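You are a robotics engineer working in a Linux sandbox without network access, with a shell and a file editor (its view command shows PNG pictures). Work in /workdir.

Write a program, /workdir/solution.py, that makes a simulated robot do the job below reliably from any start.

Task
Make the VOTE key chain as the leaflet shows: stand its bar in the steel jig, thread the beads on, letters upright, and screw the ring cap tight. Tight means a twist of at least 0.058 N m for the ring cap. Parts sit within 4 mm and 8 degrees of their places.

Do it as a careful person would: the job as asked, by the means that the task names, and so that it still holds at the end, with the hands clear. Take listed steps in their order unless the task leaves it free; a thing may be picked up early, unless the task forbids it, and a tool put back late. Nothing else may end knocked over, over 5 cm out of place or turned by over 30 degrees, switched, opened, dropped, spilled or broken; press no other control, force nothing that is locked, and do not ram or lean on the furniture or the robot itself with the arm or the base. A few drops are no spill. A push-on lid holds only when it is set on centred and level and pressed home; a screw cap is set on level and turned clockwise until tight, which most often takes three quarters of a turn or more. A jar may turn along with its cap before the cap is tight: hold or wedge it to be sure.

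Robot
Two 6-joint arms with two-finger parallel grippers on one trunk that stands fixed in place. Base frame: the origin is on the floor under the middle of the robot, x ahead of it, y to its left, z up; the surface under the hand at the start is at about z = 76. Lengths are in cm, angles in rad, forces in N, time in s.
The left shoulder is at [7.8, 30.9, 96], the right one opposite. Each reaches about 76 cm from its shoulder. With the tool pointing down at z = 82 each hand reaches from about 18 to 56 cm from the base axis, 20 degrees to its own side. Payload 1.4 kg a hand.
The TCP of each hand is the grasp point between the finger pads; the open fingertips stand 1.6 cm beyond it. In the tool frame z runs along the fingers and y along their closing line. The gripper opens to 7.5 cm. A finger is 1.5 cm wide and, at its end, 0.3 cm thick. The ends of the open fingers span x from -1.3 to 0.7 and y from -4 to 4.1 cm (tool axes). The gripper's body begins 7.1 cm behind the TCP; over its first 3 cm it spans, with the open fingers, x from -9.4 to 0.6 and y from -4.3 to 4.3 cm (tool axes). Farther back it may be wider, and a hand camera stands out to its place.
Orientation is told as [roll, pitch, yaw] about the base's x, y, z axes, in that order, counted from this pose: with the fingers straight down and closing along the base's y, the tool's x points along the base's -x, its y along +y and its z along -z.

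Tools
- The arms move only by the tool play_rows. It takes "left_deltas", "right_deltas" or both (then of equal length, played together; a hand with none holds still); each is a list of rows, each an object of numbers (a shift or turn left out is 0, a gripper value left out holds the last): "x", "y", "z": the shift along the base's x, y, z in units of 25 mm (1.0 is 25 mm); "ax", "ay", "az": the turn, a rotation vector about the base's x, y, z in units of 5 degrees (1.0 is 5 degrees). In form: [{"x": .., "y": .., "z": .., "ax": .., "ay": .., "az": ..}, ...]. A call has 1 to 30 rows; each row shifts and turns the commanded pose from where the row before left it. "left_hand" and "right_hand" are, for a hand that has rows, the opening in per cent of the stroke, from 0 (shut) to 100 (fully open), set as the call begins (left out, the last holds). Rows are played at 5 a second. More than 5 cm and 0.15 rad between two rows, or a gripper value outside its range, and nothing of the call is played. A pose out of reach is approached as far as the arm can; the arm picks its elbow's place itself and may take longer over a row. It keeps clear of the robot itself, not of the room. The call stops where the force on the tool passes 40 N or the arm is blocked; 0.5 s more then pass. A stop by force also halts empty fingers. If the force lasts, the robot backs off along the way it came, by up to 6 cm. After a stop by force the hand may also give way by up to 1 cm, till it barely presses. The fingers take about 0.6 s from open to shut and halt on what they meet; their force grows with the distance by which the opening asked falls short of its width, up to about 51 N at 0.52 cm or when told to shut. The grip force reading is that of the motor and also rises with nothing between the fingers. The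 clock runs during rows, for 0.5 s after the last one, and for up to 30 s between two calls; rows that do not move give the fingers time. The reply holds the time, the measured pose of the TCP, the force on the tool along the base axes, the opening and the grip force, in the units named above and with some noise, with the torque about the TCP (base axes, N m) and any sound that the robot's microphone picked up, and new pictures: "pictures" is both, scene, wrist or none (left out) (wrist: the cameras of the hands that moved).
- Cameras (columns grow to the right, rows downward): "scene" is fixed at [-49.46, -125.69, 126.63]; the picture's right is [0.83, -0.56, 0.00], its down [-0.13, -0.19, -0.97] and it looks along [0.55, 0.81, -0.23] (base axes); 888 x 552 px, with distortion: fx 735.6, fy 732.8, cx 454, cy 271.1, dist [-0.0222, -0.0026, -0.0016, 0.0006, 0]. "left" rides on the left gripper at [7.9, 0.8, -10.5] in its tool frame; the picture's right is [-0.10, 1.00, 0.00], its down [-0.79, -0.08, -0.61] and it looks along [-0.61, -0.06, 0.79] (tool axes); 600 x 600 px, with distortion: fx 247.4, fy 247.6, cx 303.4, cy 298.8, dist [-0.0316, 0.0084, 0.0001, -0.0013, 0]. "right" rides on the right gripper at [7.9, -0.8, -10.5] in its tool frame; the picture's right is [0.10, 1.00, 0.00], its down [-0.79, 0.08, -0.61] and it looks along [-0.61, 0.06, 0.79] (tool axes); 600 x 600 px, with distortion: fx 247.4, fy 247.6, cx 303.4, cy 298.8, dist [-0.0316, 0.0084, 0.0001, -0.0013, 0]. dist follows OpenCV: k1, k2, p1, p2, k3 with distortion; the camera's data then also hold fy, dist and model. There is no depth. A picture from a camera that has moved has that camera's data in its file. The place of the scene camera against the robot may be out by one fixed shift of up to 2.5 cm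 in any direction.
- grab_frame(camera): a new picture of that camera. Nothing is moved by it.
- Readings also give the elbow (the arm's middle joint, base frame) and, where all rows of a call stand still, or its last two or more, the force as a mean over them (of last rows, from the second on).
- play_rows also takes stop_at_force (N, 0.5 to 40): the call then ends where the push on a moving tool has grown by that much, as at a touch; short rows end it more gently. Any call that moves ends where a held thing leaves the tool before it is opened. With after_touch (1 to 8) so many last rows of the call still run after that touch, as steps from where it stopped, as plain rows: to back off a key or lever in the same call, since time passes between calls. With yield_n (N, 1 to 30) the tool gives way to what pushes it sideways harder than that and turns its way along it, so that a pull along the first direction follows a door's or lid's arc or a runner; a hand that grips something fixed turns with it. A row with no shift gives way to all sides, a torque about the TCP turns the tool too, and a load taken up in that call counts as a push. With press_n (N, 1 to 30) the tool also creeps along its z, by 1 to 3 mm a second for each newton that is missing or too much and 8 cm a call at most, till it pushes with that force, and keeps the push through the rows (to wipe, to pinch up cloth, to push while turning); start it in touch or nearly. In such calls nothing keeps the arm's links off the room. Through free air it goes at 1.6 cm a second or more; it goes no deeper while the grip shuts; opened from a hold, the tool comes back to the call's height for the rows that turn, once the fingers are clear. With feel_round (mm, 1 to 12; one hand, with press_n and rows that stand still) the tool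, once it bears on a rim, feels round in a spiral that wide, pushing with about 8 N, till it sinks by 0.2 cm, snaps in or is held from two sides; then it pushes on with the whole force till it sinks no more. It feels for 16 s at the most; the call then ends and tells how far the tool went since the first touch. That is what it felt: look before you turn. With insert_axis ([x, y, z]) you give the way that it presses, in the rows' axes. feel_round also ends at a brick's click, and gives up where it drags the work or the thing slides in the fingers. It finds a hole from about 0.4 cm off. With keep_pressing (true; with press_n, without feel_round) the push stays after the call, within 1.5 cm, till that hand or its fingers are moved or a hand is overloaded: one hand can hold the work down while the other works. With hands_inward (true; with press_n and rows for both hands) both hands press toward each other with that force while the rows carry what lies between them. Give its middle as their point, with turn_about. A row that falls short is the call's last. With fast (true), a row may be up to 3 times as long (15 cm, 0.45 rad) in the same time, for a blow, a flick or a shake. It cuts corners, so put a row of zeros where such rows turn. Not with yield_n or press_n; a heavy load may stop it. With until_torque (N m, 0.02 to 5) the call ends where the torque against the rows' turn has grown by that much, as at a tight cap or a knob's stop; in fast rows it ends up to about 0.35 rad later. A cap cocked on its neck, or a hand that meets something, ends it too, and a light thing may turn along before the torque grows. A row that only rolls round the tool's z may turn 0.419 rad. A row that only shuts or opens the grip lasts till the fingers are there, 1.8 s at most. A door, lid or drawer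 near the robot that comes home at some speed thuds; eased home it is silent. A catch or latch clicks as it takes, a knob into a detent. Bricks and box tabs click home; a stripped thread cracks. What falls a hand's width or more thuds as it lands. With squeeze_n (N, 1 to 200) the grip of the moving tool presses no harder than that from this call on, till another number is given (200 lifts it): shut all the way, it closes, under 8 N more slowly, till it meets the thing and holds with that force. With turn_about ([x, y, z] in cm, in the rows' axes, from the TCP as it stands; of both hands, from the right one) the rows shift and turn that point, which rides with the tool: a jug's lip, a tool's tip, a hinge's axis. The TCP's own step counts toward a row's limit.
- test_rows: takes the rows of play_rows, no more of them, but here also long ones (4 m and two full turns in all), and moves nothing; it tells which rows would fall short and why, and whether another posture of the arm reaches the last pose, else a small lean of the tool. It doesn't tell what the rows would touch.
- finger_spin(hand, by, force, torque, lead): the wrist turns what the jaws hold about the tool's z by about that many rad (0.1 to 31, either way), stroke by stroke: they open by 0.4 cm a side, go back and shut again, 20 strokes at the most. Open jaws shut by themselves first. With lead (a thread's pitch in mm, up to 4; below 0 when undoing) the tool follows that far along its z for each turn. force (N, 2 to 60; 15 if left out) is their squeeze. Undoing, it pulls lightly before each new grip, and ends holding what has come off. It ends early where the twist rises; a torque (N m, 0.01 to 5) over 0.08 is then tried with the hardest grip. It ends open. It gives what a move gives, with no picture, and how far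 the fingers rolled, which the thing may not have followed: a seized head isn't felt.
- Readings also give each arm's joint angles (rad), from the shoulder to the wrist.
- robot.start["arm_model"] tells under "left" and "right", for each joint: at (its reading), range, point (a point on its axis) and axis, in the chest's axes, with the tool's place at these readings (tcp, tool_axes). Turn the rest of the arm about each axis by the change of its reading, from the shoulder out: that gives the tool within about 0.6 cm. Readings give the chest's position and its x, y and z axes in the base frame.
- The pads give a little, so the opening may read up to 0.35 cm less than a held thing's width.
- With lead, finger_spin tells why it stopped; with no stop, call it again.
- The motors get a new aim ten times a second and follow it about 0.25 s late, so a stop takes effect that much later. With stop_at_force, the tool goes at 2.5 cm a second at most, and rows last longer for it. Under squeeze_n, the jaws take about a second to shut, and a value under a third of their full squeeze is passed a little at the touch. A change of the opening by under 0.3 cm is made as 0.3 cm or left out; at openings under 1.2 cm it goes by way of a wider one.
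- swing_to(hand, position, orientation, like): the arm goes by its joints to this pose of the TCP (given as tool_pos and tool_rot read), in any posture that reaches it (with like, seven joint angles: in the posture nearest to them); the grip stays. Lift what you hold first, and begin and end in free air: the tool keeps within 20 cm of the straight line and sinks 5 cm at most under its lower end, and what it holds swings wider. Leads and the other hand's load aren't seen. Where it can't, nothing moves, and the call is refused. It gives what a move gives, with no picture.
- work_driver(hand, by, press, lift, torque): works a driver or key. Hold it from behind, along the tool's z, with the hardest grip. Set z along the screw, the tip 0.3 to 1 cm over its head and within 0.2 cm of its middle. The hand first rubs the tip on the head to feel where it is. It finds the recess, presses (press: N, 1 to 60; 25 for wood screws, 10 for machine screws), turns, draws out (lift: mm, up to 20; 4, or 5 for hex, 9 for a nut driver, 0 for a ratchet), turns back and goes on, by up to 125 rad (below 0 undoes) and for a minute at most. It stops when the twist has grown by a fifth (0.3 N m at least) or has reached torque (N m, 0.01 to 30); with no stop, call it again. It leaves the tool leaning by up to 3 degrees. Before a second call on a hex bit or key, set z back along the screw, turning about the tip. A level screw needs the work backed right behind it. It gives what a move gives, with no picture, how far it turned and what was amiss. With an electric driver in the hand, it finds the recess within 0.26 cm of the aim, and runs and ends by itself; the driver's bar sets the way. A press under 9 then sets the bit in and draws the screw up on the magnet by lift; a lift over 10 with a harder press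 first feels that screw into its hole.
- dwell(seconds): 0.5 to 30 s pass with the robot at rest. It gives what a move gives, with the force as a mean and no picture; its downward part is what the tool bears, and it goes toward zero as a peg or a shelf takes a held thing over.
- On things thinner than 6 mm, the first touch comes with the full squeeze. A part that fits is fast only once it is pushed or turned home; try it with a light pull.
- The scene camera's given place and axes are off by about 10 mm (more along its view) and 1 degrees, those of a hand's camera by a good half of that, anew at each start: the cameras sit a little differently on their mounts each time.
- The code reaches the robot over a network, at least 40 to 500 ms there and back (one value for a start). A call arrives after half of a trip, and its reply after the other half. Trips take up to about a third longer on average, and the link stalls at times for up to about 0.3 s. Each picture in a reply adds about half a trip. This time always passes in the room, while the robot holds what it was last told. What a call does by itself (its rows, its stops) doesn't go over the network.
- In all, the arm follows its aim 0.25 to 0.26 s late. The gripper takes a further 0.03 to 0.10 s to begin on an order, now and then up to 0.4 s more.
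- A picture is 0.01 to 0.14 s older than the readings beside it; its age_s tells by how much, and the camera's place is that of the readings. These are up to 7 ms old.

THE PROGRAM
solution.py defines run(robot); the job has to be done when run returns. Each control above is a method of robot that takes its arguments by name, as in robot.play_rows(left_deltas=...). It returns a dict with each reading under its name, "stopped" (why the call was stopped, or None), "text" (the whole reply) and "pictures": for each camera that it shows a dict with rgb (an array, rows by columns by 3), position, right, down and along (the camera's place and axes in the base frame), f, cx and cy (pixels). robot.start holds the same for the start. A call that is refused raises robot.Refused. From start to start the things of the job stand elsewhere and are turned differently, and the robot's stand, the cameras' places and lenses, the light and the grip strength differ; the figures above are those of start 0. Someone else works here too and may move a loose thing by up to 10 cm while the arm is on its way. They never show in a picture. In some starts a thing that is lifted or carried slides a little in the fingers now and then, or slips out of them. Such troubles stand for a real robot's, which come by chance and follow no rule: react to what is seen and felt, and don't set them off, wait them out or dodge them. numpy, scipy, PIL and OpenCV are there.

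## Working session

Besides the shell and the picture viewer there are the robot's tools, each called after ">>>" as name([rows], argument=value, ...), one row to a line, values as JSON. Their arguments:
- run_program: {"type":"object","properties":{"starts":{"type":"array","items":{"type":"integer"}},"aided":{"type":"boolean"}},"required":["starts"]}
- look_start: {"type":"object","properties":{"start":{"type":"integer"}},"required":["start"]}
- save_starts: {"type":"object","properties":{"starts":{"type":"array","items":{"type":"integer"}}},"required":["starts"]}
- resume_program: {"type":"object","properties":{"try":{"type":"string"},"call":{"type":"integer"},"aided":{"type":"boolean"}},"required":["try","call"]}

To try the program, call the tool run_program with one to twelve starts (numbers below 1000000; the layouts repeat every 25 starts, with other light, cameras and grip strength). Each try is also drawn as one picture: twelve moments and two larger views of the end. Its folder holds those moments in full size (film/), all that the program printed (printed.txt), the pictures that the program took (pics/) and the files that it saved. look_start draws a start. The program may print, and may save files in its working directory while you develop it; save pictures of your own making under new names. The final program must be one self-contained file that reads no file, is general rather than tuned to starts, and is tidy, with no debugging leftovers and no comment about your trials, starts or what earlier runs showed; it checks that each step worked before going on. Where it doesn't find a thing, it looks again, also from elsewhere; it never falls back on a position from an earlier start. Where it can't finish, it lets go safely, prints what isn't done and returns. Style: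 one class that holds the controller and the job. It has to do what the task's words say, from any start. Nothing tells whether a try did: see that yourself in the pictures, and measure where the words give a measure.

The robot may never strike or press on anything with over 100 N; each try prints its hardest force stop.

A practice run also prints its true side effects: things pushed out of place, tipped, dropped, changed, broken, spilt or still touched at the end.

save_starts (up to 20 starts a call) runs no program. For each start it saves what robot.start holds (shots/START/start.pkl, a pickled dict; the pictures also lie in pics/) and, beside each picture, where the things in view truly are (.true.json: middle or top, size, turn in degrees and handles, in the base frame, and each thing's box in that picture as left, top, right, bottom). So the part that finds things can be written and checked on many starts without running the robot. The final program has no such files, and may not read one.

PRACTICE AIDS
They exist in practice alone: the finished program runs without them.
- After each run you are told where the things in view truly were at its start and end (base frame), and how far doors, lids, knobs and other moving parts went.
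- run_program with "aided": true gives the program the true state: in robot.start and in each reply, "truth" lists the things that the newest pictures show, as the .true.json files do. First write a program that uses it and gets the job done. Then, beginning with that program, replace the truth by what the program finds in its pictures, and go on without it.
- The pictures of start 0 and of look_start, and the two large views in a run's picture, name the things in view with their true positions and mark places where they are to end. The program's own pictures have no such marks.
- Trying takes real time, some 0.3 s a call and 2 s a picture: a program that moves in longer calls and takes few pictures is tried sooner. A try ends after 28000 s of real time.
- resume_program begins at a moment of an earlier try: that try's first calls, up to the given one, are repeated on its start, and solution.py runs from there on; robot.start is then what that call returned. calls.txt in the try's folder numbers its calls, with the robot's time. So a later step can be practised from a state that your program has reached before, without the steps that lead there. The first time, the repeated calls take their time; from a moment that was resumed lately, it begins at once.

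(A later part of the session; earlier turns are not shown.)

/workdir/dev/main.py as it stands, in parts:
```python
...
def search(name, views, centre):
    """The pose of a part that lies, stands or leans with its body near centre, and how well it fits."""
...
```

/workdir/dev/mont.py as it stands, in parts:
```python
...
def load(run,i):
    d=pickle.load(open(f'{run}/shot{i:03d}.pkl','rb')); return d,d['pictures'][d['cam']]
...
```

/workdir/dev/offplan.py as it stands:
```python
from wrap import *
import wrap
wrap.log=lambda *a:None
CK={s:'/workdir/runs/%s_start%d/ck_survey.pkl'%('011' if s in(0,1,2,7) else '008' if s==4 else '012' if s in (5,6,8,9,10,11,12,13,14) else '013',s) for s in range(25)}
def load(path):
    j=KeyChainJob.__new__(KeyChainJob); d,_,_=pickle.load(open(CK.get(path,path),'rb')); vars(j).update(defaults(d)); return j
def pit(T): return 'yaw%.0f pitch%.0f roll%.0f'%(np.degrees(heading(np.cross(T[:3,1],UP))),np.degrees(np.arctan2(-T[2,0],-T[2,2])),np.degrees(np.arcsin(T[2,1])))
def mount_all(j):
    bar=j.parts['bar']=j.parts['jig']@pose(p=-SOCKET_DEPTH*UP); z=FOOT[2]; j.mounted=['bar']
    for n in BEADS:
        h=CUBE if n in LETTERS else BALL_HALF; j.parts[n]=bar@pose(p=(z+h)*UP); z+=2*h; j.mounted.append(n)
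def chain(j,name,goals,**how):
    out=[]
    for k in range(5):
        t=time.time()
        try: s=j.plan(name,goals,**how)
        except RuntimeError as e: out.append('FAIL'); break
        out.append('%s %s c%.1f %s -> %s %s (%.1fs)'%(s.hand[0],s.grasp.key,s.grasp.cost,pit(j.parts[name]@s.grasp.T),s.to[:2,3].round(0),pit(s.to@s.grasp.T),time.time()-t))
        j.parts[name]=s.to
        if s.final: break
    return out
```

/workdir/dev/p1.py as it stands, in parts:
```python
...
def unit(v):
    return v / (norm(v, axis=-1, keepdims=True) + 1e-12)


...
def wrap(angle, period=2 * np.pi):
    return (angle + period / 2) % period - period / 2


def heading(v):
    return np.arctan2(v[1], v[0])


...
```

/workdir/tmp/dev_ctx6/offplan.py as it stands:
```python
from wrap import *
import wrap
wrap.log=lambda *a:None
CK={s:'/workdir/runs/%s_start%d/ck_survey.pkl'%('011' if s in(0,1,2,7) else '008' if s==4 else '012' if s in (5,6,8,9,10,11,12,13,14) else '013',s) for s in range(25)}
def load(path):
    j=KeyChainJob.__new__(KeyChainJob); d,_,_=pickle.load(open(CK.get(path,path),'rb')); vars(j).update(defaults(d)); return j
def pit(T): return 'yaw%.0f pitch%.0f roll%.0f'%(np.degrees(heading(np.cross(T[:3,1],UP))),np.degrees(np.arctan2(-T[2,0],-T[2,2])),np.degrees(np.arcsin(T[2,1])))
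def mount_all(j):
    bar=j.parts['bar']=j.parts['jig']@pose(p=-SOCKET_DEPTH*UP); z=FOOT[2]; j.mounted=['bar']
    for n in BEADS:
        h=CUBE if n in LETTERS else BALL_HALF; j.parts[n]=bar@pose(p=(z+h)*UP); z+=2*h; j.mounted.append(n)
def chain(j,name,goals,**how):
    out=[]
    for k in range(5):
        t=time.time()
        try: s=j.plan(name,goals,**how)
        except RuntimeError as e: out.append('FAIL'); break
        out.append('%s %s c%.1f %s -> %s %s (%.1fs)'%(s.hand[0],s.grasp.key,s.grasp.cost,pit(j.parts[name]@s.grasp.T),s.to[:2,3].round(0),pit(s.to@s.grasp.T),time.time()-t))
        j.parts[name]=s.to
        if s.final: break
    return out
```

View /workdir/tmp/a.jpg

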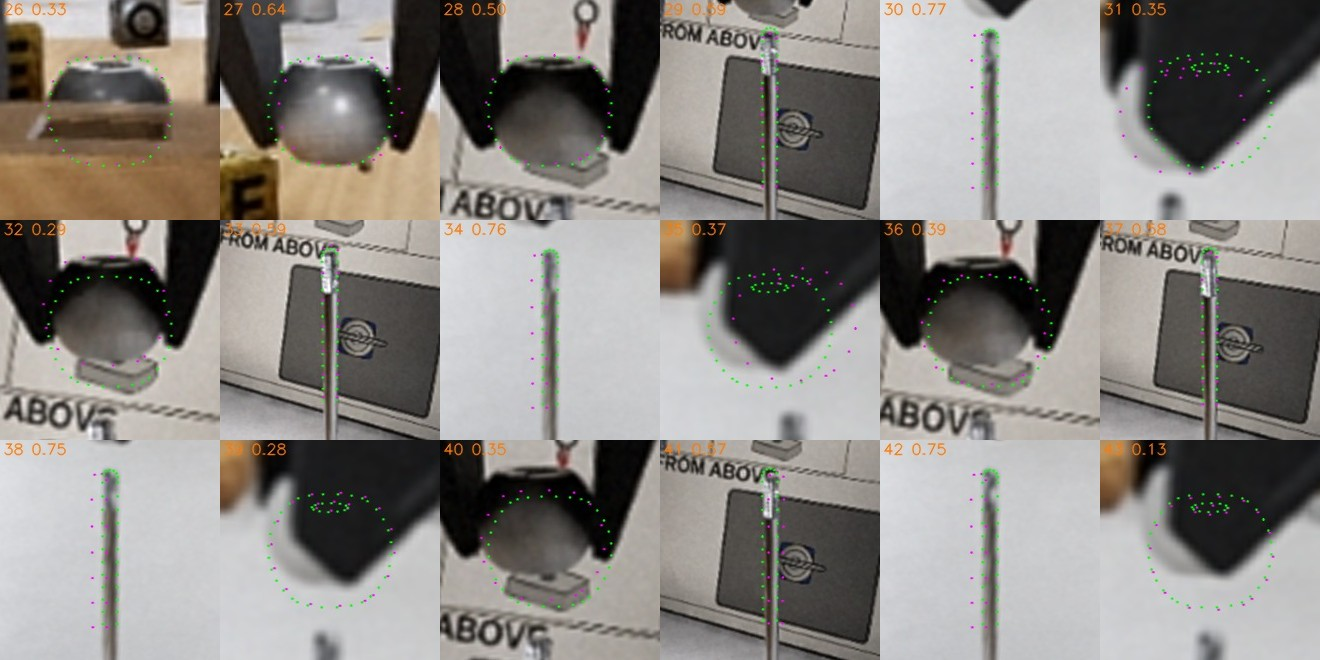

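```bash
cd /workdir; cat > dev/feeds.py <<'E'
# feeds.py RUN..: errors (mm, against the bar; across/along the own ray/up) at each sighting of each feed
from replay import *
import re
def errs(line):
    return [np.array(list(map(float,m.split()))) for m in re.findall(r'err\[([^\]]*)\]',line)]
for run in sys.argv[1:]:
    L=open('/workdir/runs/%s/log.txt'%run).read().split('\n'); out=None
    for i,l in enumerate(L):
        if re.search(r'  feed ',l): out=[]; first=True; sc=[]; info=''
        elif out is not None:
            if 'fit ov' in l: sc.append(re.search(r' ([rl]) s=(\S+)',l).group(2)[1:])
            if '   truth' in l and errs(l):
                e=errs(l); e=e[0]-(e[1] if len(e)>1 and 'truth bar' not in l else 0); c=int(l.split()[0])
                if first:
                    d=pickle.load(open('/workdir/runs/%s/v%04d.pkl'%(run,c),'rb')); h=d['view']['hand']; ld=d['load'][h]; p=(d['tools'][h]@ld.T)[:3,3]
                    s=p-d['view']['T'][:3,3]; a=unit(s*[1,1,0]); A=np.array([np.cross(a,UP),a,UP]); info='%s %s dip%.0f elbow%.1f'%(ld.name,h[0],np.degrees(dip(s)),d['view']['q'][2])
                    try:
                        o=pickle.load(open('/workdir/runs/%s/v%04d.pkl'%(run,c+1),'rb')); so=p-o['view']['T'][:3,3]; info+=' obs%.0f/%.0f/%.0f'%(abs(np.degrees(wrap(heading(so)-heading(s)))),np.degrees(dip(so)),norm(so))
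                    except Exception: pass
                    out.append('first(%.0f,%.0f,%.0f)'%tuple(A@e)); first=False
                elif 'see_load' not in L[i-3]+L[i-4] or len(sc)>=2: out.append('%s(%.0f,%.0f,%.0f)'%(''.join([sc[0],'/',sc[-1]]),*(A@e))); sc=[]
            if re.search(r'  leave |!!|stop_at_force',l):
                print(run[:3]+run[9:],info,' '.join(out),'FAIL' if '!!' in l else ''); out=None
E
./py dev/feeds.py 020_start1 020_start5 020_start19 020_start20 028_start1 028_start2 028_start19 028_start20 | cut -c1-250
```

```text
0201 bar r dip44 elbow1.8 first(-2,-1,1) .28/.54(-1,1,1) .30/.54(-0,0,0) 
0201 first round r dip1 elbow2.2 first(-1,-0,1) .42/.58(-1,2,2) .37/.36(-1,2,2) .35/.23(-0,2,1) .37/.42(-0,0,2) .39/.57(-0,1,1) .33/.30(0,1,0) FAIL
0205 bar r dip44 elbow1.8 first(1,-0,1) .34/.57(-1,1,1) .36/.56(-1,0,-0) .34/.55(-1,-0,0) 
0205 first round r dip14 elbow2.1 first(-1,-1,-0) .29/.23(0,-1,-1) .41/.46(1,1,0) .50/.38(2,0,-0) 
0205 E r dip19 elbow1.9 first(1,1,0) .53/.35(0,1,-0) .53/.35(-0,0,0) .53/.35(-0,0,-0) 
0205 T r dip19 elbow1.9 first(0,-1,2) .62/.52(0,0,0) .61/.45(-1,0,-0) 
0205 O r dip41 elbow1.4 first(1,-1,2) .64/.22(0,-1,1) .64/.23(0,-2,2) .63/.23(-0,-1,1) 
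0205 V r dip26 elbow1.8 first(0,1,1) .64/.38(-0,1,-0) .63/.38(1,1,0) .59/.40(0,1,-0) 
0205 last round r dip26 elbow1.8 first(2,-1,1) .49/.38(-1,1,0) .56/.31(-0,1,0) .57/.34(-1,1,-0) 
02019 bar r dip47 elbow2.1 first(-1,0,1) .38/.53(0,0,1) .34/.51(1,0,1) .33/.55(1,0,1) .38/.54(0,-0,1) 
02020 bar r dip46 elbow2.0 first(-1,-1,-2) .40/.56(-1,-0,-1) .41/.57(-0,-0,-0) .40/.56(-1,-1,-0) 
02020 first round r dip11 elbow1.9 first(-2,-2,-0) .43/.39(-1,-0,0) .43/.37(-2,-0,-0) .35/.34(-3,0,1) 
0281 bar r dip44 elbow1.8 first(-1,-0,-1) .30/.46(-0,1,-1) 
0281 first round r dip3 elbow2.2 first(-0,1,-1) .63/.23(-0,1,-1) .58/.21(-1,1,-0) .58/.31(-1,1,1) 
0281 E r dip17 elbow1.3 first(1,-0,-1) .59/.40(0,-1,0) .55/.50(1,0,-1) .55/.52(0,0,-0) .63/.47(1,-0,0) 
0281 T r dip-5 elbow1.5 first(0,-3,-1) .58/.62(-0,-0,-0) .60/.55(-0,0,-1) .61/.57(-0,-1,-1) 
0281 O r dip2 elbow1.5 first(0,-3,0) .62/.61(1,-1,0) .61/.57(1,1,1) .60/.56(1,-2,-0) .63/.57(1,-1,-1) 
0281 V r dip17 elbow1.4 first(0,-1,1) .58/.62(0,-0,-0) .58/.56(0,-0,-0) .58/.55(0,-0,-1) .57/.57(1,1,-1) 
0281 last round r dip18 elbow1.9 first(-1,-1,1) .43/.37(-1,1,1) .40/.30(-1,1,1) .40/.35(-1,1,1) .40/.39(-2,2,0) .40/.33(-2,2,0) 
0281 cap l dip-31 elbow2.2 first(0,-1,-1) .48/.46(-0,-1,0) 
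0282 bar r dip45 elbow1.8 first(-1,-0,1) FAIL
0282 bar r dip45 elbow1.5 first(-0,-1,2) .49/.57(0,-1,1) .49/.59(0,-0,0) .47/.58(-0,-2,1) .45/.56(-0,-0,0) 
0282 first round r dip10 elbow2.0 first(-0,-0,1) .50/.35(-1,-5,-0) .29/.37(0,-2,-3) .39/.28(2,-2,-3) .35/.13(2,-2,-5) 
02819 bar r dip47 elbow2.1 first(0,-0,0) .33/.58(0,0,0) .41/.58(-0,1,0) .38/.58(0,0,0) .39/.54(1,0,1) 
02819 first round r dip5 elbow2.0 first(-0,1,1) .53/.34(0,-0,0) .52/.18(1,1,-1) .56/.25(1,2,0) 
02819 E r dip20 elbow1.7 first(1,0,1) .58/.47(1,-0,0) .58/.40(1,-0,1) .50/.43(0,0,0) .52/.48(1,-0,-0) 
02819 T r dip36 elbow1.6 first(1,1,1) .64/.62(-0,1,-1) .65/.51(1,0,-1) .64/.52(0,0,0) 
02819 O r dip12 elbow1.7 first(2,1,0) .66/.40(-0,0,0) .38/.50(-0,1,-1) .68/.53(0,1,-1) .62/.40(1,0,1) .49/.47(1,-0,0) .50/.51(0,-0,-1) .64/.52(0,0,1) 
02819 V r dip27 elbow1.6 first(2,2,0) .64/.55(1,0,1) .65/.55(1,-0,0) .62/.56(0,0,-1) .63/.58(0,0,0) .65/.63(0,1,1) .64/.57(1,0,0) .66/.57(1,1,1) .63/.59(-0,1,0) 
02819 last round r dip19 elbow1.9 first(2,1,1) .57/.38(0,2,1) .54/.32(0,0,0) .58/.35(0,1,1) .61/.31(-0,1,0) .61/.32(0,1,0) .62/.29(1,1,1) .59/.31(-0,1,1) .56/.23(1,1,1) .54/.36(1,2,1) .56/.34(0,1,1) .51/.39(0,1,0) .56/.33(1,1,0) .56/.28(-0,2,-1) .57/
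02819 last round r dip20 elbow2.1 first(1,-1,2) .52/.49(1,1,1) .50/.38(0,2,0) .41/.39(1,2,1) .46/.38(1,1,1) .47/.38(0,1,2) .44/.42(0,-0,2) .43/.44(0,1,1) .45/.35(1,2,1) .46/.41(0,1,1) .46/.38(1,2,0) .46/.36(1,2,1) .46/.43(1,2,1) .48/.42(0,2,1) .46/.4
02819 cap l dip-24 elbow1.9 first(-1,1,1) .40/.41(-1,1,1) .34/.44(-1,-0,1) 
02820 bar r dip46 elbow1.9 first(-0,-1,0) .27/.49(-1,-0,0) .28/.51(-1,-0,0) .27/.51(1,-1,0) .31/.51(1,-1,0) 
02820 first round r dip3 elbow2.2 first(-1,-1,0) .67/.37(-0,-1,-0) .60/.38(-0,0,0) 
02820 E r dip11 elbow1.9 first(-2,-1,1) .59/.41(-0,0,-0) .58/.27(-0,-0,3) .62/.33(-0,0,2) .61/.30(-1,1,3) 
02820 T r dip28 elbow1.7 first(-1,-2,2) .63/.55(-1,0,1) .65/.51(0,0,1) 
02820 O r dip-11 elbow2.3 first(-1,-1,0) .41/.52(0,0,0) .43/.49(-0,1,-1) 
02820 V r dip25 elbow1.7 first(-1,-0,2) .65/.43(0,1,1) .63/.37(0,0,0) .64/.42(0,1,0) .66/.46(0,1,0) 
02820 last round r dip34 elbow1.5 first(-1,-2,3) .45/.48(0,1,2) .42/.36(0,1,1) 
02820 cap l dip-23 elbow1.3 first(-0,-3,1) .38/.34(-0,-3,0) .41/.27(-1,-2,0) .43/.40(-2,-1,-0) 
```

```bash
cd /workdir; cat > dev/yaws.py <<'E'
# yaws.py RUN..: true jig pose and bar/cube yaws against it, whenever they change
import re,sys
for run in sys.argv[1:]:
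    print(run); last=None
    for l in open('/workdir/runs/%s/log.txt'%run):
        if 'square_up' in l and 'take_hold' not in l: continue
        if ' TRUTH ' in l:
            m={n:(p,float(y)) for n,p,y in re.findall(r'(jig|bar|E|T|O|V)\[([^\]]*)\] y(\S+)',l)}
            if 'jig' not in m: continue
            s='jig[%s] y%.0f '%(' '.join(m['jig'][0].split()[:2]),m['jig'][1])+' '.join('%s%+.0f'%(n,(y-m['jig'][1]+45)%90-45) for n,(p,y) in m.items() if n!='jig')
            if s!=last: print('  ',l.split()[0],s); last=s
E
python3 dev/yaws.py 028_start1 028_start19 028_start20; grep -A3 "square_up" runs/028_start*/log.txt | grep "take_hold\|travel\|play" | cut -c1-150; sed -i 's/except Exception: pass/except FileNotFoundError: pass/' dev/feeds.py; ./py dev/feeds.py 028_start2 2>&1 | tail -3
```

```text
028_start1
   84 jig[44.3 -6.7] y-171 bar-1
   112 jig[44.3 -6.7] y-171 bar+0
   167 jig[44.3 -6.7] y-171 bar+0 E+0
   196 jig[44.3 -6.7] y-171 bar+0 E+1 T+1
   231 jig[44.3 -6.7] y-171 bar+0 E+1 T+1 O+1
   264 jig[44.3 -6.7] y-171 bar+0 E+1 T+1 O+1 V+1
028_start19
   96 jig[42.5 -15.] y-90 bar+0
   158 jig[42.5 -15.] y-90 bar+0 E+2
   211 jig[42.5 -15.] y-90 bar+0 E+2 T+1
   328 jig[42.5 -15.] y-90 bar+0 E+1 T+0 O+2
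   351 jig[42.5 -15.] y-90 bar+0 E+2 T+3 O+1
   400 jig[42.5 -15.] y-90 bar+0 E+5 T+6 O+2 V+2
   631 jig[42.5 -15.] y-90 bar+0 E+4 T+6 O+2 V+2
   655 jig[42.5 -15.] y-90 bar+0 E+5 T+6 O+2 V+2
   792 jig[42.5 -15.] y-90 bar-2 E-1 T+0 O-4 V-5
028_start20
   104 jig[48. -23.3] y52 bar+0
   165 jig[48. -23.3] y52 bar+0 E+2
   213 jig[48. -23.3] y52 bar+0 E+3 T+2
   238 jig[48. -23.3] y52 bar+0 E+3 T+8 O+3
   270 jig[48. -23.3] y52 bar+0 E+3 T+8 O+4 V+4
runs/028_start19/log.txt- 159  392.7 c125.8    > play r 12 {'right_hand': 38.67} p [ 42.27 -15.58  87.12] F [-3.5  0.4  0.1] M [0.02 0.02 0.04] w 2.95
runs/028_start19/log.txt- 159  392.7 c125.8    take_hold E right {key=(letters,29) opening=2.90 cost=0.00}
runs/028_start19/log.txt- 212  513.0 c146.3      > play l 21  p [27.68 41.89 96.3 ] F [ 0.  -0.9 -1.7] M [ 0.04 -0.01  0.05] w 7.49 0.1  
runs/028_start19/log.txt: 212  513.0 c162.7    !! RuntimeError('no free way for the right hand') @ square_up>travel
runs/028_start19/log.txt- 329  803.5 c225.0      > play l 22  p [27.75 42.03 96.64] F [-0.6 -0.5 -0.7] M [ 0.01 -0.01  0.05] w 7.49 0.2  
runs/028_start19/log.txt- 330  806.3 c225.2    > play r 8 {'right_hand': 38.67} p [ 42.18 -15.18  90.76] F [-0.6 -0.8  1. ] M [0.01 0.06 0.04] w 2.95 
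runs/028_start19/log.txt- 401  934.1 c234.9    > play r 6 {'right_hand': 38.67} p [ 42.03 -15.28  92.42] F [-3.3  0.  -0.2] M [0.01 0.03 0.05] w 2.95 
runs/028_start19/log.txt- 401  934.1 c234.9    take_hold V right {key=(letters,27) opening=2.90 cost=0.00}
runs/028_start20/log.txt- 166  345.1 c242.4    > play r 7 {'right_hand': 38.67} p [ 47.87 -23.67  87.7 ] F [ 2.1 -0.6  0.6] M [0.04 0.03 0.03] w 2.94 
runs/028_start20/log.txt- 166  345.1 c242.4    take_hold E right {key=(letters,29) opening=2.90 cost=0.00}
    o=pickle.load(open('/workdir/runs/%s/v%04d.pkl'%(run,c+1),'rb')); so=p-o['view']['T'][:3,3]; info+=' obs%.0f/%.0f/%.0f'%(abs(np.degrees(wrap(heading(so)-heading(s)))),np.degrees(dip(so)),norm(so))
                                                                                                                                            ~~~~^^^^^^^^^^^^^^^^^^^^^^^^
TypeError: 'module' object is not callable. Did you mean: 'wrap.wrap(...)'?
```

```bash
cd /workdir; wc -l dev/p*.py; cat solution.py
```

```text
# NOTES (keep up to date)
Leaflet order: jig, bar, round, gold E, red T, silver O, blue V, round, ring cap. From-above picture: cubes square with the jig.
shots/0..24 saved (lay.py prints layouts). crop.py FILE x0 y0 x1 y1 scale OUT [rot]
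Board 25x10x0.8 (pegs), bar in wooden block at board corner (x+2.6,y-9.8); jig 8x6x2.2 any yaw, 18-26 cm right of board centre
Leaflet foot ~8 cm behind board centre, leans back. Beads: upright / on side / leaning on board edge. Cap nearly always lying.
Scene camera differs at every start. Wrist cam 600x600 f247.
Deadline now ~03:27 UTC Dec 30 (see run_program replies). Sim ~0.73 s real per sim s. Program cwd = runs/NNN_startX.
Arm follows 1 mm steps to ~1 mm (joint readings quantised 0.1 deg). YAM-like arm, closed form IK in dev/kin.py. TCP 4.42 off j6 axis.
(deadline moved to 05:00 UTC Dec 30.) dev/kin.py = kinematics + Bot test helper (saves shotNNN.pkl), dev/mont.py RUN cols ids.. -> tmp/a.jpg
Reported wrist-cam poses are ~0.5-1 cm / 2-4 deg off. Truth 'box' is not usable for PnP. Wrist pics: gripper fills lower half (view rotated 180).
Leaflet leans back; beads/cap can be close to it -> pitch tool forward (fingers' straight side faces camera, tool +x).
  303 dev/p1.py
  375 dev/p2.py
  179 dev/p2b.py
  189 dev/p3.py
  274 dev/p4.py
  153 dev/p5.py
  180 dev/p6.py
  256 dev/p7.py
 1909 total
import sys; sys.path.insert(0,'/workdir/dev')
from wrap import *
@guarded
def run(robot):
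    j=fresh(robot)
    for _ in range(3):
        if j.tried(j.work): break
        j.tried(j.recover)
    j.tried(j.stand_clear); print('mounted',len(j.mounted),'tight',j.tight)
```

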